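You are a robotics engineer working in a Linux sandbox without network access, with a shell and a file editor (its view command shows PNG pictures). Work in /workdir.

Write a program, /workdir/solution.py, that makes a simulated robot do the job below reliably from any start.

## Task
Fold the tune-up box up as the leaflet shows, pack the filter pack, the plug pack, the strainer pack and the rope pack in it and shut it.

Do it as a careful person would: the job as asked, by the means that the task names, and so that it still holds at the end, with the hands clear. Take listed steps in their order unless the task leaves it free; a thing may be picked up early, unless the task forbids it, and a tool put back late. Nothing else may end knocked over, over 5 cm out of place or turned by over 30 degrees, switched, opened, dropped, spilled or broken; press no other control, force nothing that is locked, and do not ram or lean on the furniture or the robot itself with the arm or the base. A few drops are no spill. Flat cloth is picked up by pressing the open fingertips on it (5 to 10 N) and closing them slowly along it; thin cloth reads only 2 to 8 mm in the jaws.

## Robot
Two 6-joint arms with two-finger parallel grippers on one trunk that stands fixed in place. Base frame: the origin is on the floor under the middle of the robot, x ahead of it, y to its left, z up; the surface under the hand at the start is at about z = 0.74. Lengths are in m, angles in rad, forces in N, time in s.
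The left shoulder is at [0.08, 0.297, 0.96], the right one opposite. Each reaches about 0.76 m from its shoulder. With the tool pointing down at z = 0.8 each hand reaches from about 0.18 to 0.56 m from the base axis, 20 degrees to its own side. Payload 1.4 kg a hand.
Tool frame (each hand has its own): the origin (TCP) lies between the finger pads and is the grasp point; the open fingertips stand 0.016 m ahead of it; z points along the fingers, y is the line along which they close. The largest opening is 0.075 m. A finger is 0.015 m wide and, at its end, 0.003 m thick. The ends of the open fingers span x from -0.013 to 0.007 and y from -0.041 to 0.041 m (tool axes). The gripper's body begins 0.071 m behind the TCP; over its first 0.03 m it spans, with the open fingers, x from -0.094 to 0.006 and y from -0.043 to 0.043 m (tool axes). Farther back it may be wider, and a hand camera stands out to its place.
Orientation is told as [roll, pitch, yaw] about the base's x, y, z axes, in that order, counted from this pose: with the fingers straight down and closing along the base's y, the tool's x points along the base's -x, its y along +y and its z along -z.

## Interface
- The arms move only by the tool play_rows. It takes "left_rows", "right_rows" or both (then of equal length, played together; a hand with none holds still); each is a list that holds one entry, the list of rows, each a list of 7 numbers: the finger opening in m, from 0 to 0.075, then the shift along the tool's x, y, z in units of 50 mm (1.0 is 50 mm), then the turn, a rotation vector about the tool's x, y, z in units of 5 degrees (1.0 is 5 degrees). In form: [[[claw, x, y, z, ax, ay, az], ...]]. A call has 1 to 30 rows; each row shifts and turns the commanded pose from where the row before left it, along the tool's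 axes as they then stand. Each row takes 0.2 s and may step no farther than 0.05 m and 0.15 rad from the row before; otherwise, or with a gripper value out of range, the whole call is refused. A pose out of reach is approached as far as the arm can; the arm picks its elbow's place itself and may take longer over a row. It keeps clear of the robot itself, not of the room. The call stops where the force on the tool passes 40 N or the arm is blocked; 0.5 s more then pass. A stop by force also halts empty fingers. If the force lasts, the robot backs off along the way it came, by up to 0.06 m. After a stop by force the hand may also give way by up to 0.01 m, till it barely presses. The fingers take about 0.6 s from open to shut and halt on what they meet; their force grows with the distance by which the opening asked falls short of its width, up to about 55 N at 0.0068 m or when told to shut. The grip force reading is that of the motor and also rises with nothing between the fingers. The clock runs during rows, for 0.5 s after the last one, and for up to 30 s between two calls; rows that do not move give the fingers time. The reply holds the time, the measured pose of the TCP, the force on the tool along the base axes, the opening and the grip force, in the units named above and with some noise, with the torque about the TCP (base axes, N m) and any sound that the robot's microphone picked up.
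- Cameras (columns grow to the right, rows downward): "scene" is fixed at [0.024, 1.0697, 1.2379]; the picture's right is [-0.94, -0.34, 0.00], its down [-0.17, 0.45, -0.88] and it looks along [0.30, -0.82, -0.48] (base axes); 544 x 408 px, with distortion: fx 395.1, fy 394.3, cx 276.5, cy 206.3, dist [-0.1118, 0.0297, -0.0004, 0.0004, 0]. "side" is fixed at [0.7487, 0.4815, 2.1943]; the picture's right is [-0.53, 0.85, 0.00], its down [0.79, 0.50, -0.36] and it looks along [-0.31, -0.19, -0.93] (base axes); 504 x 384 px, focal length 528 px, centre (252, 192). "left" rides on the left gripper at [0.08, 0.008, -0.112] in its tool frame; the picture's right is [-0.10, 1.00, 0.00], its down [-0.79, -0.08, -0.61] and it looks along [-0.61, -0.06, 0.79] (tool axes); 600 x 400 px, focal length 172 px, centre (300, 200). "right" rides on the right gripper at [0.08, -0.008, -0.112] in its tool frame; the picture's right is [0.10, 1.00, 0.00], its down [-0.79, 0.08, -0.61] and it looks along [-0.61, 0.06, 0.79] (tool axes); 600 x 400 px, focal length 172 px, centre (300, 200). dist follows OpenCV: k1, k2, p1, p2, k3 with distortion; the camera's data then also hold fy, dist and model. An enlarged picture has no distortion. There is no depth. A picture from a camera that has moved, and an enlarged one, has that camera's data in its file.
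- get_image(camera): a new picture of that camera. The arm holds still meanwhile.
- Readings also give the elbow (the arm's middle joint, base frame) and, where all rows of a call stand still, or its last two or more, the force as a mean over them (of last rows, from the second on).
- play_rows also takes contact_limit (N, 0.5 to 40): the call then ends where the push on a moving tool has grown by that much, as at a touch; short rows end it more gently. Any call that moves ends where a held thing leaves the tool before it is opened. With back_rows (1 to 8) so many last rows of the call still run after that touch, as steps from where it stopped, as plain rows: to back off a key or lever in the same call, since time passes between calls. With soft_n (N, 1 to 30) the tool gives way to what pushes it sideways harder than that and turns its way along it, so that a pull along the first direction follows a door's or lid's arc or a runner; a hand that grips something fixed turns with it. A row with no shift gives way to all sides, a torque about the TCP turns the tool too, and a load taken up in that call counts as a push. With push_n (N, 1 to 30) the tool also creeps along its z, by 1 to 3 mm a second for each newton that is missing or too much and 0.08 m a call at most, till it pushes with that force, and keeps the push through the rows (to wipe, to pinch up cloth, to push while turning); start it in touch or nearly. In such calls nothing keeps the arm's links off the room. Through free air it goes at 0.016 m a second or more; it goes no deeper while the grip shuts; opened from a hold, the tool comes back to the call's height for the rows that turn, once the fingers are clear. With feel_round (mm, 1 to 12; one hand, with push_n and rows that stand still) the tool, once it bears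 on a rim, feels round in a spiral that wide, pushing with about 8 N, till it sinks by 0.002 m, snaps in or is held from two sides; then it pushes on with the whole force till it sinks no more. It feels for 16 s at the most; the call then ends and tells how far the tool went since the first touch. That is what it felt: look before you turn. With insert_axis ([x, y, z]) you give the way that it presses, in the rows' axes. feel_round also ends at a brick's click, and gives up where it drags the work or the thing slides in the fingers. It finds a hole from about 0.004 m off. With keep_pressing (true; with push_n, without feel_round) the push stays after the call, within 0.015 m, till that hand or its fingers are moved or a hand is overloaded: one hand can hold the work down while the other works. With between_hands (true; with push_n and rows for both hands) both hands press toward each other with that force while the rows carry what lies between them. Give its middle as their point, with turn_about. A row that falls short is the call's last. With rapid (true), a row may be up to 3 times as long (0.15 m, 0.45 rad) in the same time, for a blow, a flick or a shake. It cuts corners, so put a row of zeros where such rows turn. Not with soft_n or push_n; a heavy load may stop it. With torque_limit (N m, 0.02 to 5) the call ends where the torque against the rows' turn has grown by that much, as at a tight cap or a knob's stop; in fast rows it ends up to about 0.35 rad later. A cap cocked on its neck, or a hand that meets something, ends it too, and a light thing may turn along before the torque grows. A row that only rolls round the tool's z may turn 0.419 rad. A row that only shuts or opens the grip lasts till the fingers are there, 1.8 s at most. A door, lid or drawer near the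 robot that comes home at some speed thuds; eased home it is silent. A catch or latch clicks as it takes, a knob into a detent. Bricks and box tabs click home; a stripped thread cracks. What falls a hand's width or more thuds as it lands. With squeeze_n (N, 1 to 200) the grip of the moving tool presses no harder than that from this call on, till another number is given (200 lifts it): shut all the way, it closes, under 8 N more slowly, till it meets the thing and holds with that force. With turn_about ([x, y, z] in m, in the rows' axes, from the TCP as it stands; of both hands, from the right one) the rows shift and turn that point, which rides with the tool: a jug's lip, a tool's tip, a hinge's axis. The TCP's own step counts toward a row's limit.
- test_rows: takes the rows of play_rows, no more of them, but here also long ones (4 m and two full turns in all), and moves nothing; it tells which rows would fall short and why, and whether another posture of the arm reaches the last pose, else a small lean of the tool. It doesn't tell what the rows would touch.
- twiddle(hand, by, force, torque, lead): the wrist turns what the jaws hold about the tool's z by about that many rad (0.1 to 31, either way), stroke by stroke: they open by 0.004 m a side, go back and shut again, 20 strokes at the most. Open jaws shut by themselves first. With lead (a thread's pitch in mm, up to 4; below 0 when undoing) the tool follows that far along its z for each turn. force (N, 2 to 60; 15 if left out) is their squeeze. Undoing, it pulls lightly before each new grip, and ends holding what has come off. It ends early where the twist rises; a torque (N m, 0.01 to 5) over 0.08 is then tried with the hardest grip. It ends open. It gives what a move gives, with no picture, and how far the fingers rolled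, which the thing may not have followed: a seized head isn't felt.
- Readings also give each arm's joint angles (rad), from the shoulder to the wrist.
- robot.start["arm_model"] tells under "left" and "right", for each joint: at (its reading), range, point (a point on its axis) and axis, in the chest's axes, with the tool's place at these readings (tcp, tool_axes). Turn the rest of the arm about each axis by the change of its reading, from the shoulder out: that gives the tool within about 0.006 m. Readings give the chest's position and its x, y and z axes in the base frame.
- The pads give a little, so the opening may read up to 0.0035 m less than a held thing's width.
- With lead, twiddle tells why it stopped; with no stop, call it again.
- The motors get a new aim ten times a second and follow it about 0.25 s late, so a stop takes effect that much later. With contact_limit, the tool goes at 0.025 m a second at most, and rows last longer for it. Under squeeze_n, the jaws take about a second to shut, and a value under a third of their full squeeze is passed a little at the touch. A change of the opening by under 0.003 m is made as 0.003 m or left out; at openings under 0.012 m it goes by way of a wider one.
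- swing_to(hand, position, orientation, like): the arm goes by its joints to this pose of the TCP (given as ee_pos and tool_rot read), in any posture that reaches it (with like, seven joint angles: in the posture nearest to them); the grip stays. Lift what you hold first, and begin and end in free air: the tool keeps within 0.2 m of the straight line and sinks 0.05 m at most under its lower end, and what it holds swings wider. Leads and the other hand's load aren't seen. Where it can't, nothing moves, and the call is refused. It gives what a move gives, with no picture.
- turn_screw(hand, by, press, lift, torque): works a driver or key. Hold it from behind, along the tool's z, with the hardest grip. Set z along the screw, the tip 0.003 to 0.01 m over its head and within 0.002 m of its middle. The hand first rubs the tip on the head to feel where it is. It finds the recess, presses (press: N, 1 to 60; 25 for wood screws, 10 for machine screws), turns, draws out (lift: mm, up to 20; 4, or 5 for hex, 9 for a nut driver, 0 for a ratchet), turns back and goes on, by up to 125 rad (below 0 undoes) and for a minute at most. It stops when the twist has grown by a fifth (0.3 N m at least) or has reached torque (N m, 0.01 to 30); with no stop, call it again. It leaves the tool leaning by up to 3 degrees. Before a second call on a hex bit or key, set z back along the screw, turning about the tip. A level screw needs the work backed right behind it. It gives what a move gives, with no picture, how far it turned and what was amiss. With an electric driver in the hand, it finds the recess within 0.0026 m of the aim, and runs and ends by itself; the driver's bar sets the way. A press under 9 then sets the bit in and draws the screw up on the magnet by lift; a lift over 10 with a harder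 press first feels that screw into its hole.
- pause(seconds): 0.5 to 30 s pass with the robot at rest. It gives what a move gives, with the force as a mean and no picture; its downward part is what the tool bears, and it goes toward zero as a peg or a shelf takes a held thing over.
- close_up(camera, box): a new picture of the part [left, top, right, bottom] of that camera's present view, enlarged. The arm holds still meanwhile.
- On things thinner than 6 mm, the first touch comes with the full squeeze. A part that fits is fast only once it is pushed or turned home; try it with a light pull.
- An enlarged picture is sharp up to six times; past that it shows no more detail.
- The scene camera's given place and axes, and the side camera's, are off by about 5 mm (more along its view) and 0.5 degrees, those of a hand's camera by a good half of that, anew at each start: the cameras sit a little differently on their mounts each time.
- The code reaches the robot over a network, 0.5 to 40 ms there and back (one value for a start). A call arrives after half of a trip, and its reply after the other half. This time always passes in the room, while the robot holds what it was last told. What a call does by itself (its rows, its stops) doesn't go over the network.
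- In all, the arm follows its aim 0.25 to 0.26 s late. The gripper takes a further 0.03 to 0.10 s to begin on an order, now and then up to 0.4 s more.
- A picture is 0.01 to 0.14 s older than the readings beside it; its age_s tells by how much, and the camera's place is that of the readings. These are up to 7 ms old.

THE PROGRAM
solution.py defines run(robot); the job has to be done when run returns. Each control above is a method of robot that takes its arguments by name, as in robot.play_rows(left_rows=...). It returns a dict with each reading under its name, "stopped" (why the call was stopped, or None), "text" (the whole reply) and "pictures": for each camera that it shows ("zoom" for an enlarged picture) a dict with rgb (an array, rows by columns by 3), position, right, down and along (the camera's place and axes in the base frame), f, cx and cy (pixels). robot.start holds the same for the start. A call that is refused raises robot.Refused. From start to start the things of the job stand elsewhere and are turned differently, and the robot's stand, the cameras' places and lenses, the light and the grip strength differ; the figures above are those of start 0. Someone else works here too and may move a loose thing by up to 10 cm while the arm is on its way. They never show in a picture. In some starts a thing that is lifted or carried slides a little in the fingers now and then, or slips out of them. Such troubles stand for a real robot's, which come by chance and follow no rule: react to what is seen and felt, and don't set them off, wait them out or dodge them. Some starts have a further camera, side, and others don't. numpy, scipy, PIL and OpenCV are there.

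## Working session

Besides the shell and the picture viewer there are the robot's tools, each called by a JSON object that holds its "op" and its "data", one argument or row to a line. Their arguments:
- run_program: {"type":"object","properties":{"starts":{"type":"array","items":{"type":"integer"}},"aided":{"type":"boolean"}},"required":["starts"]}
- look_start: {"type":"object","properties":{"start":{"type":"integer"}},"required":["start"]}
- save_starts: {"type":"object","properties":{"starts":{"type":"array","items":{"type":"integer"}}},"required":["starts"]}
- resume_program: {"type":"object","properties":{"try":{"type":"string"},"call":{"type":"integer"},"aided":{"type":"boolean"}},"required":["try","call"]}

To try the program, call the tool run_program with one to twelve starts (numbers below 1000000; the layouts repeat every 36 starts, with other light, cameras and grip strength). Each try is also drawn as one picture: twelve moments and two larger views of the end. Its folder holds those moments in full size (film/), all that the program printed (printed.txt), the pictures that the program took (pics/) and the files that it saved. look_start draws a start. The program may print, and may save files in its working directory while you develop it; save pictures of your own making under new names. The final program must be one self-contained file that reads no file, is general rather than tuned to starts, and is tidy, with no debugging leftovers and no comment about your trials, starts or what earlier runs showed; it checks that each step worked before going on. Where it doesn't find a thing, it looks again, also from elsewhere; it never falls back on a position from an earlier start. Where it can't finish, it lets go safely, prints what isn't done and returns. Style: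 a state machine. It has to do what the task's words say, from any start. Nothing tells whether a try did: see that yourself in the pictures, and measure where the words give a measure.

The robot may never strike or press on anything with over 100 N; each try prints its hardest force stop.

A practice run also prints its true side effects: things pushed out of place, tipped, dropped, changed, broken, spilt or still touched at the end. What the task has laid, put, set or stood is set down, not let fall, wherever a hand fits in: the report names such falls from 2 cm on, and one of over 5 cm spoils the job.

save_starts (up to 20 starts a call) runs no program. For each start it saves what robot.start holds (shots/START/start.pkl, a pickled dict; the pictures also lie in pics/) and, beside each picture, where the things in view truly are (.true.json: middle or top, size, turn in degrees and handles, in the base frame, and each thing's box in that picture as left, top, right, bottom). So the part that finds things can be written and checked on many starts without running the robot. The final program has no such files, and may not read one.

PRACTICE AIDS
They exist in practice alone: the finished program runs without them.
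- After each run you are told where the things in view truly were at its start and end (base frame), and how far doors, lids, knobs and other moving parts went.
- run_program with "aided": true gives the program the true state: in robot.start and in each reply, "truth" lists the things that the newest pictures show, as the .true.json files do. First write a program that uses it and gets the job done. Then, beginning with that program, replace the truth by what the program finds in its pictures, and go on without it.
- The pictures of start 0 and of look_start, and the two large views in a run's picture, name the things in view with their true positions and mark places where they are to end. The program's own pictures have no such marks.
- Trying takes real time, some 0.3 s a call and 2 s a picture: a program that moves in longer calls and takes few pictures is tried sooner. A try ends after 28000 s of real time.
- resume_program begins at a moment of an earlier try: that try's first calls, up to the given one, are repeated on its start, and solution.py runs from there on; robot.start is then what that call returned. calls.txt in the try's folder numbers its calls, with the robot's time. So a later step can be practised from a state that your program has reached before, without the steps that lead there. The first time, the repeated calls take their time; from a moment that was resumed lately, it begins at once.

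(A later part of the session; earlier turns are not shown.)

```bash
cd /workdir; cat src/g_fold.py
```

```text
from f_zeyes import *


# ---------------------------------------------------------------- folding

TIP_POINT = np.array([1.0, 0.0, TIP])
TIP_CORNERS = cuboid((-6, 6), (-3, 3), (0,))
EVERYTHING = ("table", *PANELS)
FLAT = 6.0
STEEP = 39.0
CLAMP_ROLLS = {"side": 42.0, "wing": 35.0, "flap": 16.0}
HOVER = 6.0
EAR_PEAK = 148.0
FORK_ANGLE = 85.0
SIDE_STEEP_ENOUGH = 79.0
ARMS_APART = 20.0
BACK_AT_REST = 39.0
LOCKED = {"front": 90, "ridge": 80, "inner": 99, "near side": 90, "far side": 90, "near front ear": 90, "far front ear": 90}
SPRUNG_BACK = {"front": 45, "ridge": 7, "inner": 63}
SIDES = ("near side", "far side")
PULLING_SPOTS = ((0, 166, 70, 0), (8, 161, 70, 0), (10, 166, -40, 0), (14, 157, 70, 0), (18, 157, -70, 0))    # cost, place
STATIONS = list(itertools.product(range(320, 521, 20), range(-50, 151, 25), range(-30, 31, 10)))

# The inner fingertip's way round the front crease: its place and its push (inward, upward), the hand's outward
# lean and its opening. It spirals inward, so that the front wall stays short of upright and doesn't crush the ears.
FRONT_SWEEP = ((-124, 4, 0, 0, 35, 0), (-107, 3, 2, 0, 35, 0), (-100, 18, 2, 0, 35, 0), (-88, 38, 2, 0, 35, 0),
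               (-72, 59, 2, 0, 35, 10), (-43, 82, 2, 0, 35, 30), (-10, 94, 2, -1, 35, 48), (20, 93, 1.5, -2, 35, 56),
               (37, 80, 0.5, -4, 30, 60), (42, 64, 0, -6, 22, 60), (39, 52, -1, -7, 15, 54), (35, 42, -2, -7, 9, 48),
               (30, 33, -3, -6, 4, 42), (23, 25, -3, -4, 0, 34), (13, 19, -2, -2, 0, 21))
PALM_EDGE = np.array([-94.0, 0.0, -71.0])


def outward_of(crease):
    """The way from a crease to its panel's free edge, in the flat blank."""
    return np.cross(Z, PANELS[crease][2])


def width_of(crease):
    _, point, _, outline = PANELS[crease]
    return 58.3 if crease == "ridge" else ((outline - point[:2]) @ outward_of(crease)[:2]).max()


def spot_on(crease, along, out):
    """A point of the flat blank's underside, so far along a crease and out from it."""
    _, point, axis, _ = PANELS[crease]
    return (point + along * np.abs(axis) + out * outward_of(crease)) * (1, 1, 0)


class Straddle:
    """Open fingers astride a crease: the inner one stands on the flat card, the outer one beyond the free edge."""

    def __init__(self, estimate, hand, crease, along, side, pitch):
        self.estimate, self.hand, self.crease = estimate, hand, crease
        self.along, self.side, self.pitch = along, side, pitch
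        self.place()

    def place(self):
        """Lays out the inner fingertip's spot: by the crease for a low panel, else as far from it as may be."""
        parent, _, axis, _ = PANELS[self.crease]
        F = self.estimate.frames()[parent]
        angles = self.estimate.angles()
        self.angle = angles[self.crease] + angles["inner"] * (self.crease == "ridge")
        self.width = width_of(self.crease)
        span = self.width * cosd(0.88 * self.angle) + 5.5
        self.inset = 7.0 if self.angle < FLAT else 4.0 if self.angle < STEEP else min(0.85 * self.width, OPEN - span)
        self.gap = span + self.inset if self.angle < STEEP else OPEN
        self.point = apply(F, spot_on(self.crease, self.along, -self.inset) + CARD * Z)
        self.axis, self.out = F[:3, :3] @ axis, F[:3, :3] @ outward_of(self.crease)
        self.upright = aim(-Z, self.side * self.axis) @ rot(Y, self.pitch)
        self.outer_point = self.point + self.gap * self.out

    def inner_tip(self, gap):
        x = np.interp(self.pitch, (-5, 5), (-5, 7))
        return np.array([x, -np.sign(self.upright[:, 1] @ self.out) * gap / 2, TIP])

    def pose(self, roll, gap=None, height=0.0):
        return tip_pose(rot(self.axis, roll) @ self.upright, self.point + height * Z, self.inner_tip(gap or self.gap))

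    def stand_at(self, T, gap):
        """Takes over the spot where the inner fingertip really stands."""
        self.point = apply(T, self.inner_tip(gap))

    def stuck_gap(self, roll, first_roll=0.0):
        """The opening at a roll, while the free edge keeps the place on the outer pad that it had at first."""
        across = self.width * sind(self.angle - first_roll) + self.inset * (sind(roll) - sind(first_roll)) - CARD
        return self.inset * cosd(roll) + math.sqrt(max(self.width ** 2 - across ** 2, 0))


class Folder(Eyes):
    """Folds the blank."""

    holder = None                       # the hand that last held the blank down
    caution = 0.0                       # what a plan has to have to spare; more after a trouble

    # -- choosing postures

    def low_panels(self):
        """The table and the panels that lie on it."""
        return ["table"] + [name for name, slab in zip(PANELS, panel_slabs(self.estimate.frames()))
                            if slab[:, 2].max() < TABLE_Z + 14]

    def floor_holds(self, hand, spots, blocks):
        """Ways to hold the floor down with closed fingers, each as (ease, cost, pose)."""
        box, low, holds = self.estimate.box(), self.low_panels(), []
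        for (cost, spot), (tilt, R) in itertools.product(spots, leanings((0, 15, 28))):
            if R[1, 2] * side_of(hand) < 0.01 and self.inland(apply(box, (*spot, 0))) > 15:
                T = tip_pose(R, apply(box, (*spot, CARD)), TIP_POINT)
                holds.append((self.ease(hand, [T], 0, low, blocks), cost + 0.12 * tilt, T))
        return holds

    def plan_together(self, hand, jobs, holds, what):
        """Picks a hold for the other hand and, for each job, one of its ways (ease, cost, balls, details)."""
        jobs = [[way for way in ways if way[0] >= 0] for ways in jobs]
        rated = []
        for ease, cost, T in sorted((hold for hold in holds if hold[0] >= 0 and all(jobs)), key=lambda hold: hold[1] - hold[0]):
            if rated and max(score for score, _ in rated) > ease - cost - 2:
                break
            holder = coarse_balls(other(hand), T, 0)
            picks = []
            for ways in jobs:
                rooms = [min(ease, way[0], ball_gap(way[2], holder) - 12) for way in ways]
                picks.append(max(((room - way[1] if room >= 0 else -99.0, way[3]) for room, way in zip(rooms, ways)),
                                 key=lambda pick: pick[0], default=(-99.0, None)))
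            rated.append((min(score for score, _ in picks) - cost, (T, [details for _, details in picks])))
        return self.best(rated, what)

    def way_through(self, hand, poses, gaps, touched, blocks, cost, details):
        ease = self.ease(hand, poses, max(gaps), touched, blocks)
        balls = np.vstack([coarse_balls(hand, T, gap) for T, gap in zip(poses, gaps)]) if ease >= 0 else None
        return ease, cost, balls, details

    # -- holding the blank down

    def press(self, hand, R, point, force, **options):
        """Turns the tool about the point where it touches, and presses down there."""
        T = tip_pose(R, apply(self.where(hand), point), point)
        return self.go(hand, self.pushing(hand, T, -force * Z, point), **{"speed": 60.0, "settle": 1, **options})

    def bear_down(self, hand, T, force, point=TIP_POINT, within=1.5):
        """Sets a point of the fingers down at a pose, feels the touch and presses."""
        self.home_in(hand, shift(0, 0, HOVER + 4) @ T, within=within)
        free = np.clip(self.hands.force(hand)[2], 0, 4)
        for depth in (-3, 0, 3, 6, 9):
            self.go(hand, shift(0, 0, -depth) @ T, speed=25, settle=1)
            if self.hands.force(hand)[2] > 4.5 + free:
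                break
        else:
            raise Trouble("the fingers found nothing to press on")
        self.note(f"#touched {depth}", hand)
        self.press(hand, T[:3, :3], point, force + 0.3 * (force - self.hands.force(hand)[2]))
        self.note("#pressed", hand)

    def hold_down(self, hand, T):
        self.bear_down(hand, self.hover_over(hand, T, 60, 0), 17, within=4)
        self.holder = hand
        self.note("#hold", hand)

    def lift_off(self, hand, height=60.0, gap=None):
        """Stops pressing, opens if asked to, and rises from where the hand really is."""
        T = shift(0, 0, 3) @ self.where(hand)
        self.go(hand, T, speed=120, settle=1)
        if gap is not None:
            self.hands.set_grip(hand, gap, squeeze_n=200)
        self.rise(hand, height)

    # -- folding a panel up with one hand

    def plan_straddle(self, crease, hands=HANDS):
        """A steeply pitched hand loses an edge more easily; after a trouble it is the last resort, and the choice varies."""
        blocks, rated = self.blocks(), []
        pitches = (-10, 0, 10) if self.caution and self.fussiness else (-20, -10, 0, 10, 20)
        middle, span = (237, 25) if "wing" in crease else (0, 20 if crease == "ridge" else 50)
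        for hand, side, pitch, along in itertools.product(hands, (-1, 1), pitches, (-span, 0, span)):
            p = Straddle(self.estimate, hand, crease, middle + along, side, pitch)
            footing = min(self.inland(p.point) - 12, abs(self.inland(p.outer_point)) - 10 if p.angle < FLAT else 99)
            if footing > self.fussiness:
                poses = [p.pose(0, OPEN, 70), p.pose(-3, height=35), p.pose(-3, height=-8), p.pose(43, 62), p.pose(37, 13)]
                detour = apart(self.where(hand), p.pose(0))[1]
                rated.append((self.ease(hand, poses, OPEN, EVERYTHING, blocks, 20) - 0.25 * abs(pitch) - 0.02 * abs(along)
                              - 0.03 * detour + self.random.uniform(0, self.caution), p))
        return self.best(rated, "fold the " + crease)

    def roll_through(self, p, stages, force, grip=None, **options):
        """Takes the hand through (roll, opening) stages while its inner fingertip keeps pressing."""
        p.stand_at(self.where(p.hand), self.hands.gap(p.hand))
        aims = [self.pushing(p.hand, p.pose(roll, gap), -force * Z, p.inner_tip(gap)) for roll, gap in stages]
        self.go(p.hand, *aims, grip=grip or [gap for _, gap in stages], **{"speed": 45.0, "turn": 20.0, **options})
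        self.note(f"#roll {stages[-1][0]}", p.hand)

    def level(self, p):
        """Rolls a hand that stands on its outer fingertip until the inner one bears most of the load."""
        aimed, middle = self.aimed(p.hand), apply(self.where(p.hand), p.inner_tip(0))
        for roll in np.arange(0.4, 6, 0.4):
            if np.dot(self.hands.reply[p.hand + "_wrist_torque"], p.axis) < 0:
                return
            self.go(p.hand, turn_about(middle, p.axis, roll) @ aimed, settle=1)
            self.note(f"#level {roll:.1f} lever {1000 * np.dot(self.hands.reply[p.hand + '_wrist_torque'], p.axis) / self.hands.force(p.hand)[2]:.0f}")

    def prise(self, p):
        """Stands the outer finger on the table, squeezes the edge of a flat panel and rolls it up."""
        self.bear_down(p.hand, p.pose(-4.5), 22, p.inner_tip(-p.gap))
        self.level(p)
        missing = np.clip(22 - self.hands.force(p.hand)[2], 0, 9)
        self.go(p.hand, self.pushing(p.hand, self.aimed(p.hand), -missing * Z, p.inner_tip(0)), settle=1)
        self.go(p.hand, grip=p.width - 3, settle=3, squeeze_n=13)
        self.note("#shut", p.hand)
        if self.hands.gap(p.hand) > p.width - 1.5:
            self.roll_up(p, 0.0)

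    def lever(self, p):
        """Takes a panel by its edge, which stands clear of the table or juts out over it."""
        roll = 0.0 if p.angle >= FLAT else -9.0
        self.bear_down(p.hand, p.pose(roll), 20, p.inner_tip(p.gap))
        self.roll_through(p, [(roll, p.stuck_gap(roll, roll))], 20, grip=0.55 * p.width, settle=3, squeeze_n=10)
        self.roll_up(p, roll)

    def roll_up(self, p, first_roll):
        """Rolls a panel up by its edge, which sticks to the outer finger, while the inner one is wedged in the crease.

        The wrist sinks from a roll of about ten degrees on, and the joints' friction then eats part of the push."""
        p.stand_at(self.where(p.hand), self.hands.gap(p.hand))
        extra = 0.0
        for roll in (roll for roll in (-3, 5, 10, 15, 20, 26, 33, 40) if roll > first_roll):
            force, gap = np.interp(roll, (5, 12), (22, 27)), min(self.hands.gap(p.hand), p.stuck_gap(roll, first_roll))
            push = -(force + extra) * Z - 3 * p.out
            self.go(p.hand, self.pushing(p.hand, p.pose(roll, gap), push, p.inner_tip(gap)), grip=0.55 * p.width,
                    squeeze_n=15, speed=45, turn=14)
            extra = np.clip(extra + np.clip(0.7 * (force - self.hands.force(p.hand)[2]), -5, 4), -6, 9)
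            self.note(f"#roll {roll}", p.hand)
        self.hands.pause(5)
        self.roll_through(p, [(39, self.hands.gap(p.hand) + 8)], 0, grip=self.hands.gap(p.hand) + 8, settle=1)
        self.roll_through(p, [(39, min(OPEN, p.width + p.inset + 6))], 0, squeeze_n=200)
        self.go(p.hand, self.where(p.hand) @ shift(0, 0, -25), speed=100)

    def clamp(self, p):
        """Bends a raised panel over with the outer finger: the flap to a right angle, the others far beyond."""
        roll = CLAMP_ROLLS[p.crease.split()[-1]]
        self.bear_down(p.hand, p.pose(0), 16, p.inner_tip(OPEN))
        parallel = p.inset * cosd(roll) + 5
        self.roll_through(p, [(0, 66), (9, 54), (min(roll, 18), 0.5 * (54 + parallel))], 16, squeeze_n=14)
        if roll > 18:
            self.roll_through(p, [(roll, parallel)], 15)
            self.roll_through(p, [(roll, 13)], 15)
        self.hands.pause(10)
        self.note("held", p.hand)
        self.roll_through(p, [(roll, 48), (12, 68)], 8, squeeze_n=200)

    def bend(self, p):
        """One go at bending a panel farther over."""
        self.park(other(p.hand))
        self.travel(p.hand, p.pose(0, height=65), grip=p.gap)
        self.look(p.hand)
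        p.place()
        self.hands.set_grip(p.hand, p.gap, squeeze_n=200)
        self.disturbed(p.crease)
        if p.angle >= STEEP:
            self.clamp(p)
        elif p.angle >= FLAT or self.inland(p.outer_point) < 0:
            self.lever(p)
        else:
            self.prise(p)
        self.go(p.hand, shift(0, 0, 25) @ self.where(p.hand), p.pose(0, OPEN, 70), grip=OPEN, speed=100, settle=1,
                squeeze_n=200)
        self.rebase(p.hand)
        self.look(p.hand)

    # -- moving the blank

    def take_wall(self, hand, grasp, gap, squeeze):
        """Grips a wall by its faces, at a pose given relative to the floor."""
        self.travel(hand, self.estimate.frames()["floor"] @ grasp @ shift(0, 0, -45), grip=gap)
        self.look(hand)
        self.home_in(hand, self.estimate.frames()["floor"] @ grasp, within=2)
        self.hands.set_grip(hand, 0, squeeze_n=squeeze)
        self.note("#gripped", hand)
        if not 1.2 < self.hands.gap(hand) < 14:
            raise Trouble("the fingers missed the wall")

    def leeway(self, place):
        """How much room the blank, as it is folded now, would have at a place; below zero it doesn't fit."""
        move, frames = place @ inv(self.estimate.box()), self.estimate.frames()
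        shapes = [frames, self.estimate.frames(changes={"back": 0})] if self.tilt() else [frames]
< truncated lines 283-359 >
...d, shift(s * way) @ T, -force * Z, TIP_POINT) for s in np.linspace(0, 1, 5)]
        self.go(hand, aims[0], speed=25, settle=1)
        self.note("pressed", hand)
        self.go(hand, *aims[1:], speed=50, settle=1)
        self.note("pulled", hand)
        self.lift_off(hand)

    def pull_in(self):
        """Stands the fingertips on the table behind the flat blank and draws it nearer by its edge."""
        box, blocks, rated = self.estimate.box(), self.blocks(), []
        length = min(max(box[0, 3] - 425, 40), self.inland(box[:3, 3]) - 125)
        way = -(length + 12) * box[:3, 0]
        if length < 15 or self.leeway(shift(way) @ box) < min(0, self.leeway(box)):
            raise NoRoom("no room to draw the blank nearer")
        for (cost, *spot), tilt, camera in itertools.product(PULLING_SPOTS, range(0, 61, 6), (0, -25, 25, -55, 55)):
            inward = heading(arm_base("left") - apply(box, spot))
            T = tip_pose(leaning(tilt, inward, inward + camera), apply(box, spot), (7, 0, TIP))
            ease = self.ease("left", [shift(0, 0, 50) @ T, T, shift(way) @ T], 0, EVERYTHING, blocks, 6)
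            rated.append((ease - cost - 0.1 * tilt - 0.02 * abs(camera), inv(box) @ T))
        T = self.best(rated, "reach behind the blank")
        self.park("right")
        self.travel("left", shift(0, 0, 50) @ box @ T, grip=0)
        self.look("left")
        self.stroke("left", self.estimate.box() @ T, way, 5)
        self.estimate.move_box(shift(way * length / (length + 12)) @ self.estimate.box())
        self.disturbed(drift=15)
        self.look("left")

    # -- turning the ears in

    def touching(self, R, angles, panel, spot):
        """The pose in which the closed fingers touch a panel's outer face at a spot, or else its free edge."""
        F = self.estimate.frames(changes=angles)[panel]
        normal = -F[:3, 2]
        T = tip_pose(R, apply(F, spot) - normal * (TIP_CORNERS @ R.T @ normal).min(), TIP_POINT)
        away = normal if normal[2] > 0.5 else unit(normal * (1, 1, 0))
        slab = Blocks({panel: panel_block(panel, F)})
        balls = finger_balls(T, 0)
        step = 0.0
        while (depth := -slab.gaps(balls + np.r_[step * away, 0])[0]) > 0.5:
            step += depth
        return shift(step * away) @ T

    def ear_pose(self, ear, R, angle):
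        side = PANELS[ear][0]
        spot = spot_on(ear, np.sign(PANELS[side][1][0]) * 120, 45)
        return self.touching(R, {ear: angle, side: FORK_ANGLE}, ear, spot)

    def fork_poses(self, side, end):
        """Poses in which the fingers stand on the floor at one end of a side wall, with the wall between them."""
        _, point, axis, _ = PANELS[side]
        for along, camera, pitch in itertools.product((36, 48, 60), (-1, 1), (-32, -22, -12, 0, 12, 22, 32)):
            R = rot(axis, FORK_ANGLE - 90) @ aim(-Z, camera * Y) @ rot(Y, pitch)
            tip = (np.interp(pitch, (-5, 5), (-5, 7)), 0, TIP)
            yield 0.1 * abs(pitch), self.estimate.box() @ tip_pose(R, (point[0], end * along, CARD), tip)

    def ear_ways(self, hand, ear):
        """Tool orientations to push an ear with."""
        side, angles, ways = PANELS[ear][0], (-20, 0, 35, 70, 110, EAR_PEAK), []
        blocks = [self.blocks({ear: max(a, 0), side: FORK_ANGLE}) for a in angles]
        touched = [ear, *self.low_panels()]
        for tilt, R in leanings((0, 14, 26)):
            if posture(hand, self.ear_pose(ear, R, 90))[1] > 5:
                poses = [self.ear_pose(ear, R, a) for a in angles]
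                ways.append(self.way_through(hand, poses, [0] * len(poses), touched, blocks, 0.1 * tilt, R))
        return ways

    def hover_over(self, hand, T, height, grip):
        """Goes above a pose on the box and looks; returns the pose, corrected by what was seen."""
        on_box = inv(self.estimate.box()) @ T
        self.travel(hand, shift(0, 0, height) @ T, grip=grip)
        self.look(hand)
        return self.estimate.box() @ on_box

    def fork(self, hand, T):
        """Keeps a side wall upright between the fingers and presses the blank down."""
        T = self.hover_over(hand, T, 72, 36)
        self.go(hand, shift(0, 0, 20) @ T, shift(0, 0, HOVER) @ T, grip=[36, 24], speed=70)
        self.hands.set_grip(hand, 5)
        self.bear_down(hand, T, 17, within=4)
        self.holder = hand
        self.note("#fork", hand)

    def push_ear(self, hand, ear, R):
        self.hover_over(hand, self.ear_pose(ear, R, self.estimate.angles()[ear] - 22), 50, 0)
        self.disturbed(ear, PANELS[ear][0])
        poses = [self.ear_pose(ear, R, a) for a in np.linspace(self.estimate.angles()[ear] - 22, EAR_PEAK, 9)]
        self.go(hand, *poses, speed=70, settle=1)
        self.note("peak", hand)
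        self.hands.pause(8)
        back = [self.ear_pose(ear, R, a) for a in np.linspace(EAR_PEAK, 60, 4)[1:]]
        self.go(hand, *back, shift(0, 0, 50) @ back[-1], speed=100)

    def plan_back_ear(self, ear):
        side, touched = PANELS[ear][0], [PANELS[ear][0], *self.low_panels()]
        blocks = self.blocks({ear: EAR_PEAK, side: FORK_ANGLE})
        holds = [(self.ease("right", [T, shift(0, 0, 50) @ T], 30, touched, blocks), cost, T)
                 for cost, T in self.fork_poses(side, -1) if self.inland(apply(T, TIP_POINT)) > 4]
        ways = self.ear_ways("left", ear) if any(hold[0] >= 0 for hold in holds) else []
        return self.plan_together("left", [ways], holds, "turn the " + ear + " in")

    def turn_back_ear(self, ear, hold, turns):
        """The right hand keeps the side wall from tipping in, which would jam the ear on the card below."""
        self.park("left")
        self.fork("right", hold)
        self.push_ear("left", ear, turns[0])
        self.lift_off("right", 70, gap=30)
        self.look("left")

    def plan_front_ear(self, ear):
        spots = [(0.04 * abs(u) + 0.04 * (60 - v), (u, v)) for u in (-35, 0, 35) for v in (20, 50)]
        ways = self.ear_ways("right", ear)
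        holds = self.floor_holds("left", spots, self.blocks({ear: 140})) if any(way[0] >= 0 for way in ways) else []
        return self.plan_together("right", [ways], holds, "turn the " + ear + " in")

    def turn_front_ear(self, ear, hold, turns):
        """The back ears now prop the side walls, so the left hand only holds the floor."""
        self.park("right")
        self.hold_down("left", hold)
        self.push_ear("right", ear, turns[0])
        self.lift_off("left", 70)
        self.look("right")

    # -- rolling the front wall over

    def front_path(self):
        """Stages (pose, opening, push) in which the inner fingertip raises the front wall and wraps the inner wall
        round the ears, while the outer finger comes to back the front wall."""
        box = self.estimate.box()
        return [(box @ tip_pose(rot(X, lean) @ aim(-Z, -X), (-40, w - 86.6, z), (1, gap / 2, TIP)), gap, box[:3, 1:3] @ push)
                for w, z, *push, lean, gap in FRONT_SWEEP]

    def palm_on_ridge(self):
        """The pose in which the fingers enclose the front wall and the palm's edge rests on it."""
        return self.estimate.box() @ tip_pose(rot(Y, 24) @ aim(-Z, -X), (68, -83.3, 57), PALM_EDGE)

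    def plan_front(self):
        touched = ["front", "ridge", "inner", "near front ear", "far front ear", *self.low_panels()]
        blocks = self.blocks({"front": 90, "ridge": 90, "inner": 90})
        poses, gaps, _ = zip(*self.front_path())
        ease, cost, balls, _ = self.way_through("right", poses, gaps, touched, blocks, 0.0, None)
        if ease >= 0:
            ease = min(ease, self.joint_room("right", shift(0, 10, -10) @ self.palm_on_ridge()) - 14 - self.fussiness)
            balls = np.vstack([balls, coarse_balls("right", self.palm_on_ridge(), 13)]) + (0, 0, 0, 10)
        spots = [(0.1 * abs(u + 35), (u, v)) for u in (-35, -10) for v in (35, 55)]
        return self.plan_together("right", [[(ease, cost, balls, None)]], self.floor_holds("left", spots, blocks),
                                  "roll the front wall over")[0]

    def sweep(self, path):
        """Follows the stages, makes up for the wrist giving way inward, and holds back where the load grows high."""
        hand, inward, aside, lowest = "right", self.estimate.box()[:3, 1], 0.0, -np.inf
        for T, gap, push in path:
            tip = (1, gap / 2, TIP)
            aimed = shift(aside * inward) @ self.pushing(hand, T, push, tip)
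            aimed[2, 3] = max(aimed[2, 3], lowest)
            self.go(hand, aimed, grip=gap, settle=1, speed=50, turn=20, squeeze_n=20)
            self.note(f"sweep {aside:.0f} {ints(apply(inv(self.estimate.box()) @ self.where(hand), tip) + (0, 86.6, 0))}", hand)
            aside = np.clip(aside + 0.6 * (apply(T, tip) - apply(self.where(hand), tip)) @ inward, -10, 0)
            lowest = aimed[2, 3] - (30 - self.hands.force(hand)[2]) / 1.5

    def lock_front(self):
        """Presses the ridge down with the palm and works the inner wall to and fro until its tabs click in."""
        hand = "right"
        self.hands.set_grip(hand, 0, squeeze_n=25)
        self.note("shut", hand)
        if apply(self.where(hand), TIP_POINT)[2] > TABLE_Z + 43:
            raise Trouble("the inner wall is stuck on an ear")
        self.hands.set_grip(hand, 13, squeeze_n=200)
        T, inward = self.palm_on_ridge(), self.estimate.box()[:3, 1]
        T = shift(inward * ((apply(self.where(hand), TIP_POINT) - apply(T, TIP_POINT)) @ inward)) @ T
        self.go(hand, shift(0, 0, 8) @ T, speed=40, turn=15, settle=1)
        for depth in (0, 4, 8, 12):
            self.go(hand, shift(0, 0, -depth) @ T, speed=25, settle=1)
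            self.note(f"down {depth}", hand)
            if self.hands.heard_click or self.hands.force(hand)[2] > 14:
                break
        force = 24.0
        for _ in range(8):
            for act in (lambda: self.press(hand, T[:3, :3], PALM_EDGE, force),
                        lambda: self.hands.set_grip(hand, 0, squeeze_n=30),
                        lambda: self.press(hand, T[:3, :3], PALM_EDGE, force + 3, grip=13, squeeze_n=200)):
                if self.hands.heard_click:
                    return
                act()
                self.note("work", hand)
            force = min(force + 3, 34)

    def straighten_sides(self):
        """A side wall that leans out lifts its ear into the inner wall's way; pinched upright, it stays steeper."""
        for side in SIDES:
            if self.estimate.angles()[side] < SIDE_STEEP_ENOUGH:
                with contextlib.suppress(NoRoom):
                    self.drag(self.estimate.box(), [side])

    def roll_front(self, hold):
        """The wall counts as locked if the tabs clicked in and it is then seen to stay upright."""
        self.park("right")
        self.hold_down("left", hold)
        self.travel("right", shift(0, 0, 50) @ self.front_path()[0][0], grip=0)
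        self.look("right")
        path = self.front_path()
        self.assume(SPRUNG_BACK)
        self.disturbed("front", "ridge", *SIDES)
        self.hands.heard_click = False
        self.home_in("right", path[0][0], within=2)
        with contextlib.suppress(Trouble):
            self.sweep(path[1:])
            self.lock_front()
        if self.hands.heard_click:
            self.assume(LOCKED, 1.0)
            self.unsure = {"front"}
        gap, upright = max(16.0, self.hands.gap("right") + 3), shift(0, 0, 10) @ path[-1][0]
        self.go("right", shift(0, 0, 10) @ self.where("right"), grip=gap, speed=60, squeeze_n=200)
        self.go("right", shift(0, 0, max(0.0, self.where("right")[2, 3] - upright[2, 3])) @ upright, speed=60, turn=20)
        self.lift_off("right", 60, gap=max(gap, 30 * self.hands.heard_click))
        self.lift_off("left", 70)
        self.look("left")
        if self.hands.heard_click and self.estimate.angles()["front"] > 80:
            self.assume(LOCKED, 0.5)
            self.firm |= set(LOCKED)

    # -- folding the back wall up, with the lid on the table

    def tilt(self):
        return self.estimate.angles()["back"] if self.estimate.lying_on == "back" else 0.0

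    def tipped(self, tilt):
        return {"lying on": "back", "back": tilt}

    def plan_rock(self, tilts, heights):
        """Picks a grasp on a side wall, with the fingertips at one of the heights, that can follow the tilts."""
        stages, rated = (self.tilt(), *tilts), []
        floors = [self.estimate.frames(changes=self.tipped(tilt))["floor"] for tilt in stages]
        blocks = [self.blocks(self.tipped(tilt)) for tilt in (stages[0], *stages, stages[-1])]
        for u, v, z, side, pitch in itertools.product((-96.5, 96.5), (-25, 0, 25), heights, (-1, 1), range(0, 41, 4)):
            grasp = tip_pose(aim(-Z, side * Y) @ rot(Y, side * pitch), (u, v, z), TIP_POINT)
            poses = [F @ grasp for F in floors]
            poses = [poses[0] @ shift(0, 0, -45), *poses, poses[-1] @ shift(0, 0, -45)]
            rated.append((self.ease("left", poses, 20, SIDES, blocks, 4) - 0.4 * z, (grasp, tilts)))
        return self.best(rated, "tip the tray")

    def rock(self, grasp, tilts):
        """Takes the tray by a side wall and tips it about the back crease.

        At low tilts the crease is kept just off the table, since pressing it down would twist the wall in the fingers.
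        It is set down before the fingers open, since the least drop would rock the tray back."""
        hand = "left"
        self.park(other(hand))
        self.take_wall(hand, grasp, 30, 200)
        grasp = inv(self.estimate.frames()["floor"]) @ self.where(hand)
        pivot = apply(inv(grasp), PANELS["back"][1])
        self.disturbed(drift=8)
        for a, b in zip((self.tilt(), *tilts), tilts):
            floors = [shift(0, 0, np.interp(t, (0, 6, 40, 70), (2, 8, 8, 0)))
                      @ self.estimate.frames(changes=self.tipped(t))["floor"]
                      for t in np.linspace(a, b, 2 + int(abs(b - a) / 6))]
            self.go(hand, *[self.pushing(hand, F @ grasp, -2 * Z, pivot) for F in floors], speed=60, turn=18, settle=2)
            self.note(f"tilt {b}", hand)
            if self.hands.gap(hand) < 1:
                self.disturbed("back")
                raise Trouble("the wall slipped out of the fingers")
            if b > a:
                self.estimate.lying_on = "back"
                self.assume({"back": BACK_AT_REST}, 6.0)
                self.hands.pause(10)
        self.go(hand, self.estimate.frames(changes=self.tipped(tilts[-1]))["floor"] @ grasp, speed=15, settle=2)
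        self.note("set", hand)
        self.go(hand, self.where(hand), grip=30, settle=2, squeeze_n=200)
        self.note("opened", hand)
        self.go(hand, self.where(hand) @ shift(0, 0, -45), speed=100)
        self.rebase(hand)
        if tilts[-1] <= 0:
            self.estimate.lying_on = "floor"
            self.assume({"back": BACK_AT_REST - 4})
        self.look(hand)
```

```bash
cd /workdir; sed -n '345,540p' runs/140_start210/log.txt | cut -c1-170
```

```text
[409] 665s == roll_front_wall
[409] 665s best fold the ridge: 3.0
[413] 677s fit l 0 1.00 d=0,-1,0
[413] 677s    v92 at 397,60,0  ERR 8,2,0
[418] 683s touched -3 | l -6,-166,8 F=1,-1,14 g=70.6/0N
[419] 684s pressed | l -9,-163,4 F=0,0,25 g=70.6/0N
[420] 685s level 0.4 lever 40
[421] 686s level 0.8 lever 38
[422] 687s level 1.2 lever 39
[423] 688s level 1.6 lever 39
[424] 689s level 2.0 lever 37
[425] 690s level 2.4 lever 38
[426] 691s level 2.8 lever 37
[427] 692s level 3.2 lever 38
[428] 692s level 3.6 lever -8
[430] 700s shut <moved 0,-4,0> | l -8,-163,3 F=-1,0,23 g=62.8/10N
[431] 701s roll 5 {R=4 I=4} | l -8,-162,5 F=-2,-4,29 g=62.0/12N
[432] 702s roll 10 {R=7 I=7} | l -8,-161,8 F=-3,-1,26 g=61.8/10N
[433] 703s roll 15 {R=10 I=10} | l -9,-159,8 F=-3,-1,27 g=60.4/11N
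[434] 704s roll 20 {R=12 I=13} | l -9,-161,11 F=-2,0,23 g=53.8/5N
[435] 705s roll 26 {I=22} | l -9,-158,11 F=-2,-2,24 g=52.9/13N
[436] 706s roll 33 {I=29} | l -10,-156,13 F=-1,-2,24 g=52.6/11N
[437] 708s roll 40 {R=8 I=40} | l -10,-153,14 F=1,-6,22 g=51.5/14N
[439] 716s roll 39 {R=1 I=20} <moved 2,-4,0> | l -4,-169,28 F=-1,2,9 g=58.9/0N
[440] 717s roll 39 <moved 2,-4,0> | l 1,-179,33 F=-3,4,2 g=71.5/0N
[444] 720s fit l+s 24 0.98 d=5,-9,0 <moved -1,2,0>
[444] 720s    v94 at 402,50,0 R=1/0 ERR 9,2,0
[444] 720s == roll_front_wall
[444] 720s best roll the front wall over: -99.0
[444] 720s best take hold of the blank: 15.0
[444] 720s best roll the front wall over: -99.0
[444] 720s best take hold of the blank: 15.0
[444] 720s best roll the front wall over: -99.0
[444] 720s best take hold of the blank: 15.0
[444] 720s best roll the front wall over: -99.0
[444] 720s best take hold of the blank: 15.0
[444] 720s best roll the front wall over: -99.0
[444] 720s best take hold of the blank: 13.0
[444] 720s best roll the front wall over: 0.7
[444] 720s best take hold of the blank: 13.0
[446] 734s fit l 0 0.95 d=2,0,0
[446] 734s    v95 at 403,51,0  ERR 10,3,0
[450] 740s gripped {fS=90} <moved 6,0,0> | l 101,-1,30 F=0,0,-1 g=2.5/22N
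[452] 743s dragged <moved -44,-50,0> | l 56,-52,32 F=2,-2,0 g=2.5/22N
[456] 746s fit l+s 24 0.96 d=4,1,0 {fS=81}
[456] 746s    v97 at 363,1,0 nS=76/75 fS=80/81 ERR 8,3,0
[456] 746s best roll the front wall over: 5.8
[456] 746s best take hold of the blank: 15.0
[458] 749s fit l 0 0.85 d=-2,1,0
[458] 749s    v98 at 361,1,0 
[461] 755s gripped {nS=89} <moved -4,0,0> | l -102,0,28 F=-1,2,1 g=2.3/28N
[463] 758s dragged | l -99,1,29 F=-2,2,1 g=2.3/29N
[467] 760s fit l+s 24 0.95 d=-4,-1,0 {nS=81}
[467] 760s    v100 at 360,0,0 nS=82/81 fS=81/81 ERR 8,2,0
[469] 768s fit l 0 0.97 d=-1,1,0
[469] 768s    v101 at 359,1,0  ERR 7,3,0
[472] 771s touched 0 | l -34,54,7 F=-2,1,6 g=0.0/38N
[473] 772s pressed | l -33,55,5 F=-1,0,14 g=0.0/39N
[473] 772s hold | l -33,55,5 F=-1,0,14 g=0.0/39N
[475] 775s fit r 0 0.95 d=0,-2,0
[475] 775s    v102 at 359,-1,0 
[478] 779s sweep 0 -41,-106,-3 {R=-1 I=16} <moved 1,2,0> | r -41,-192,-3 F=2,-18,12 g=0.0/38N
[479] 780s sweep 0 -41,-101,8 {R=1 I=26} <moved -1,2,0> | r -41,-187,8 F=0,-12,4 g=0.0/38N
[480] 782s sweep 0 -40,-78,33 {F=4 R=12 I=44} | r -40,-165,33 F=1,-5,0 g=0.0/38N
[481] 783s sweep 0 -39,-60,54 {F=22 I=46} | r -39,-150,51 F=1,-4,-1 g=9.7/0N
[482] 784s sweep 0 -39,-30,77 {F=50 I=41} | r -39,-129,69 F=2,-3,0 g=29.6/0N
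[483] 786s sweep 0 -39,4,90 {F=75 R=8 I=36 nS=78 nFE=86 fS=79 fFE=86} | r -39,-102,76 F=-1,-2,-1 g=47.5/0N
[484] 787s sweep 0 -40,33,89 {F=91 nFE=92 fFE=92} | r -40,-76,73 F=-2,-3,1 g=56.4/0N
[485] 788s sweep 0 -40,48,75 {F=93 R=14 I=50 nFE=105 fFE=106} | r -40,-65,61 F=-1,-3,3 g=60.2/0N
[486] 789s sweep 0 -41,52,60 {I=71} | r -40,-63,49 F=-1,-3,5 g=60.2/0N
[487] 790s sweep 0 -41,51,55 {I=76} | r -41,-61,48 F=2,-7,20 g=53.8/0N
[488] 792s sweep 0 -44,49,50 | r -44,-61,46 F=3,-7,26 g=48.1/0N
[489] 793s sweep 0 -45,46,48 {R=10 I=83} | r -45,-62,46 F=3,-4,31 g=44.2/13N
[490] 794s sweep 0 -45,41,47 {I=86 nS=80} | r -45,-62,46 F=2,-4,33 g=43.3/16N
[491] 794s sweep -1 -44,33,46 {R=7 I=89 nFE=103 fS=81} | r -44,-64,46 F=3,2,29 g=42.1/13N
[492] 801s shut {F=91 I=100 nS=83 nFE=100 fS=84 fFE=102} | r -45,-72,45 F=3,-2,30 g=26.2/24N
[501] 808s fit l+s 24 0.99 d=0,5,-1 {F=52 R=1 I=58 nS=81 nFE=81 fS=81 fFE=81}
[501] 808s    v104 at 359,4,0 F=50/52 R=3/1 nS=80/81 fS=80/81 ERR 8,2,0
[501] 808s == roll_front_wall
[501] 808s best roll the front wall over: 4.8
[504] 818s fit l 0 0.97 d=0,-1,0
[504] 818s    v105 at 358,4,0  ERR 7,2,0
[508] 822s touched 3 | l -36,36,5 F=-1,3,10 g=0.0/38N
[509] 824s pressed | l -35,38,4 F=0,-1,16 g=0.0/38N
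[509] 824s hold | l -35,38,4 F=0,-1,16 g=0.0/38N
[511] 826s fit r 0 0.59 d=0,0,0
[511] 826s    v106 at 358,4,0  ERR 7,2,0
[512] 826s fit r+s 24 0.71 d=6,3,0
[512] 826s    v107 at 364,7,0  ERR 13,5,0
[515] 830s sweep 0 -41,-104,5 | r -41,-190,5 F=2,-1,-1 g=0.0/42N
[516] 831s sweep -2 -40,-99,19 | r -40,-185,19 F=0,-1,-1 g=0.0/42N
[517] 832s sweep -3 -40,-87,40 | r -40,-174,40 F=2,1,-1 g=0.0/42N
[518] 833s sweep -3 -40,-71,60 | r -40,-162,57 F=1,0,0 g=10.0/0N
[519] 835s sweep -3 -40,-43,84 | r -40,-141,75 F=2,0,-1 g=30.0/0N
[520] 836s sweep -4 -40,-11,96 | r -40,-117,82 F=0,0,0 g=48.0/0N
[521] 837s sweep -3 -40,17,94 {F=61 R=3 I=75 nS=79 fS=79} | r -40,-92,78 F=-2,-1,2 g=55.9/0N
[522] 838s sweep -1 -41,37,85 {F=67 R=7 I=96 nFE=92 fFE=89} | r -41,-75,69 F=-1,-3,12 g=59.6/0N
[523] 840s sweep -2 -40,52,79 {F=80 nS=82 nFE=110 fS=82 fFE=107} | r -41,-61,66 F=0,0,21 g=59.2/0N
[524] 841s sweep -8 -42,49,70 {F=82 nFE=113 fFE=110} | r -42,-62,61 F=0,2,26 g=55.1/0N
[525] 842s sweep -10 -43,44,63 | r -43,-65,57 F=0,2,27 g=47.2/0N
[526] 844s sweep -10 -44,2,40 {F=30 R=9 I=110 nFE=79 fFE=80} | r -44,-106,40 F=0,-4,6 g=41.0/1N
[527] 845s sweep 0 -46,-3,25 {F=22 I=132 nFE=85 fFE=85} | r -45,-106,27 F=-1,-4,5 g=33.4/2N
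[528] 846s sweep 0 -46,-4,20 {F=19 I=148 nS=83} | r -45,-101,21 F=-3,-5,3 g=23.3/1N
[529] 848s shut {F=30 R=7 I=153 nFE=90 fFE=90} | r -44,-90,19 F=1,1,4 g=2.3/28N
[532] 853s down 0 {I=155 nS=78 fS=79} | r -54,-90,18 F=0,1,3 g=13.3/0N
[533] 854s down 4 {R=10} | r -54,-89,16 F=-2,-2,6 g=13.3/0N
[534] 855s down 8 {fS=85} | r -60,-90,16 F=-5,-2,9 g=13.2/0N
[535] 856s down 12 {fS=89} | r -63,-90,15 F=-4,1,9 g=13.2/0N
[536] 857s work {F=32 R=16 fS=92} | r -67,-89,10 F=2,2,19 g=13.4/1N
[537] 859s work {F=19 R=8 I=153 fFE=88} | r -68,-93,9 F=4,1,18 g=2.4/29N
[538] 860s work {F=7 nFE=87 fFE=90} | r -71,-91,6 F=1,-2,23 g=13.1/0N
[539] 861s work {I=155} | r -72,-92,4 F=2,0,25 g=13.1/0N
[540] 863s work {F=12 R=5 I=138 nFE=91 fFE=88} | r -71,-94,3 F=1,0,25 g=2.4/28N
[541] 864s work {F=2 I=136 nFE=84} | r -73,-95,2 F=1,-1,27 g=13.2/0N
[542] 864s work | r -73,-96,0 F=1,1,28 g=13.3/0N
[543] 866s work {F=9 I=138 nFE=91} | r -73,-95,0 F=0,1,27 g=2.4/28N
[544] 867s work {F=0 I=137 nFE=83} | r -76,-97,-1 F=-2,-1,27 g=13.3/0N
[545] 868s work | r -77,-96,-4 F=1,1,32 g=13.0/0N
[546] 870s work {F=8 I=139 nFE=91} | r -76,-96,-4 F=0,0,31 g=2.4/28N
[547] 871s work {F=-0 nFE=84} | r -79,-96,-4 F=-2,-1,34 g=12.8/0N
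[548] 872s work | r -79,-96,-5 F=3,0,36 g=12.7/0N
[549] 874s work {F=7 nFE=91} | r -78,-96,-6 F=2,0,35 g=2.4/28N
[550] 875s work {F=-0 nFE=84} | r -80,-95,-5 F=0,-2,35 g=12.7/0N
[551] 876s work {I=141} | r -80,-95,-5 F=3,0,34 g=12.6/0N
[552] 878s work {F=6 nS=80 nFE=90} | r -80,-96,-7 F=-2,0,35 g=2.4/28N
[553] 878s work {F=-0 R=3 nFE=85} | r -82,-95,-6 F=0,-2,36 g=12.5/0N
[554] 879s work | r -82,-95,-6 F=2,1,35 g=12.4/0N
[555] 881s work {F=7 R=6 nFE=91} | r -81,-96,-7 F=2,3,32 g=2.4/28N
[556] 882s work {F=-0 R=2 nFE=86 fFE=90} | r -83,-95,-7 F=-2,0,34 g=12.5/0N
[557] 883s work | r -83,-94,-7 F=2,2,34 g=12.4/0N
[558] 885s work {F=4 R=6 nFE=90 fFE=87} | r -83,-96,-7 F=3,2,34 g=2.3/29N
[559] 886s work {F=-0 R=2 nFE=86 fFE=90} | r -85,-94,-7 F=3,2,36 g=12.5/0N
[568] 894s fit l+s 24 0.95 d=0,-1,0 {F=13 I=92 nFE=79 fS=81 fFE=81}
[568] 894s    v109 at 364,6,0 F=1/13 R=7/3 I=62/92 nS=78/78 fS=80/81 ERR 13,5,1
[568] 894s == roll_front_wall
[568] 894s best roll the front wall over: 4.8
[568] 894s best take hold of the blank: 11.5
[571] 903s fit l 0 0.83 d=-1,0,0
[571] 903s    v110 at 363,5,0 F=1/13 I=63/92 ERR 12,4,1
[573] 907s gripped {nS=89} <moved -5,-1,-1> | l -102,40,30 F=0,0,-1 g=2.3/29N
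[575] 910s dragged | l -101,39,30 F=-1,1,0 g=2.3/29N
[579] 912s fit l+s 24 0.92 d=-4,0,0 {nS=81}
[579] 912s    v112 at 360,5,0 F=1/13 I=63/92 nS=81/81 fS=80/81 ERR 13,5,1
[581] 920s fit l 0 0.93 d=-1,0,0
[581] 920s    v113 at 360,5,0 F=1/13 I=63/92 ERR 13,5,1
[584] 924s touched 0 | l -31,54,7 F=-2,1,7 g=0.0/38N
[585] 925s pressed | l -31,55,5 F=1,2,15 g=0.0/39N
[585] 925s hold | l -31,55,5 F=1,2,15 g=0.0/39N
[587] 927s fit r 0 0.92 d=1,-15,0
[587] 927s    v114 at 361,-10,0 F=1/13 I=64/92 ERR 14,-10,1
[589] 930s sweep 0 -41,-104,5 | r -41,-190,5 F=-1,0,0 g=0.0/37N
[590] 931s sweep -2 -40,-99,18 | r -40,-186,18 F=2,0,-1 g=0.0/37N
[591] 932s sweep -2 -41,-87,38 | r -41,-174,38 F=1,0,-1 g=0.0/37N
[592] 934s sweep -3 -41,-71,60 | r -41,-161,57 F=1,0,-2 g=10.0/0N
[593] 935s sweep -4 -41,-42,83 | r -41,-141,75 F=1,-1,-1 g=30.0/0N
[594] 936s sweep -4 -41,-11,94 | r -41,-117,80 F=-1,1,-1 g=48.0/0N
[595] 938s sweep -3 -41,18,92 | r -40,-91,76 F=-1,0,1 g=56.0/0N
[596] 939s sweep -2 -41,33,76 | r -41,-80,61 F=-1,0,0 g=60.0/0N
[597] 940s sweep 0 -40,37,59 | r -40,-77,49 F=-2,-1,0 g=60.0/0N
[598] 941s sweep 0 -40,32,47 {I=90} | r -40,-81,41 F=-2,-1,1 g=54.0/0N
[599] 942s sweep 0 -41,27,37 | r -40,-84,34 F=-1,-1,0 g=48.0/0N
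[600] 944s sweep 0 -41,20,29 {I=89} | r -41,-88,29 F=-2,-1,0 g=42.0/0N
[601] 944s sweep 0 -41,14,23 | r -41,-89,24 F=2,1,-1 g=33.1/0N
[602] 945s sweep 0 -42,8,18 | r -42,-89,18 F=2,2,-2 g=21.0/0N
[603] 948s shut {nFE=82} | r -40,-83,19 F=0,1,3 g=2.3/29N
[606] 952s down 0 {nFE=79} | r -54,-87,17 F=-1,1,0 g=13.3/0N
[607] 953s down 4 | r -55,-87,14 F=-2,-1,3 g=13.3/0N
[608] 954s down 8 {fS=86 fFE=78} | r -58,-89,13 F=-2,-1,5 g=13.3/0N
[609] 955s down 12 {fS=90} | r -60,-89,12 F=-5,-1,8 g=13.2/0N
[610] 956s work {F=0 nFE=77 fS=92} | r -62,-90,8 F=0,0,18 g=13.3/0N
[611] 958s work {nFE=87} | r -61,-82,8 F=-1,2,19 g=2.3/28N
[612] 959s work {nFE=79} | r -64,-86,6 F=0,-1,24 g=13.1/0N
[613] 960s work | r -65,-87,5 F=2,-1,26 g=13.2/0N
[614] 961s work {nFE=87} | r -64,-82,5 F=3,2,26 g=2.3/27N
[615] 962s work {nFE=79} | r -65,-86,4 F=-1,-4,27 g=13.0/0N
[616] 963s work | r -65,-87,3 F=2,-1,29 g=13.1/0N
[617] 965s work {nFE=87} | r -65,-83,2 F=-3,0,28 g=2.3/28N
[618] 966s work {nFE=79} | r -66,-87,1 F=0,-3,29 g=13.0/0N
[619] 967s work | r -66,-88,-1 F=2,-1,33 g=13.1/0N
[620] 969s work {nS=80 nFE=87} | r -65,-83,-1 F=-4,0,33 g=2.3/28N
[621] 970s work {nFE=79} | r -67,-87,0 F=-1,-4,35 g=13.0/0N
[622] 970s work | r -66,-88,-1 F=2,-1,32 g=13.1/0N
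[623] 972s work {nFE=87} | r -65,-83,-1 F=-3,0,33 g=2.3/27N
[624] 973s work {nFE=79} | r -66,-87,0 F=-2,-3,35 g=13.1/0N
[625] 974s work | r -66,-88,-1 F=-1,0,33 g=13.1/0N
[626] 976s work {nFE=87} | r -65,-83,-1 F=4,4,32 g=2.4/28N
[627] 977s work {nFE=79} | r -66,-87,0 F=-1,-4,36 g=13.0/0N
[628] 978s work | r -66,-88,-1 F=2,-1,34 g=13.2/0N
[629] 980s work {nFE=87} | r -65,-83,-1 F=0,1,32 g=2.4/28N
[630] 981s work {nFE=79} | r -66,-87,0 F=-1,-4,36 g=13.0/0N
[631] 982s work | r -66,-88,0 F=2,0,34 g=13.2/0N
[632] 983s work {nFE=87} | r -65,-83,-1 F=-3,-1,34 g=2.3/28N
[633] 984s work {nFE=79} | r -66,-87,0 F=-1,-3,37 g=13.1/0N
[642] 993s fit l+s 24 1.00 d=-1,14,0 {F=13 fS=81}
[642] 993s    v116 at 360,4,0 F=12/13 R=13/2 I=78/88 nS=80/80 fS=80/81 ERR 14,4,0
[642] 993s == roll_front_wall
```

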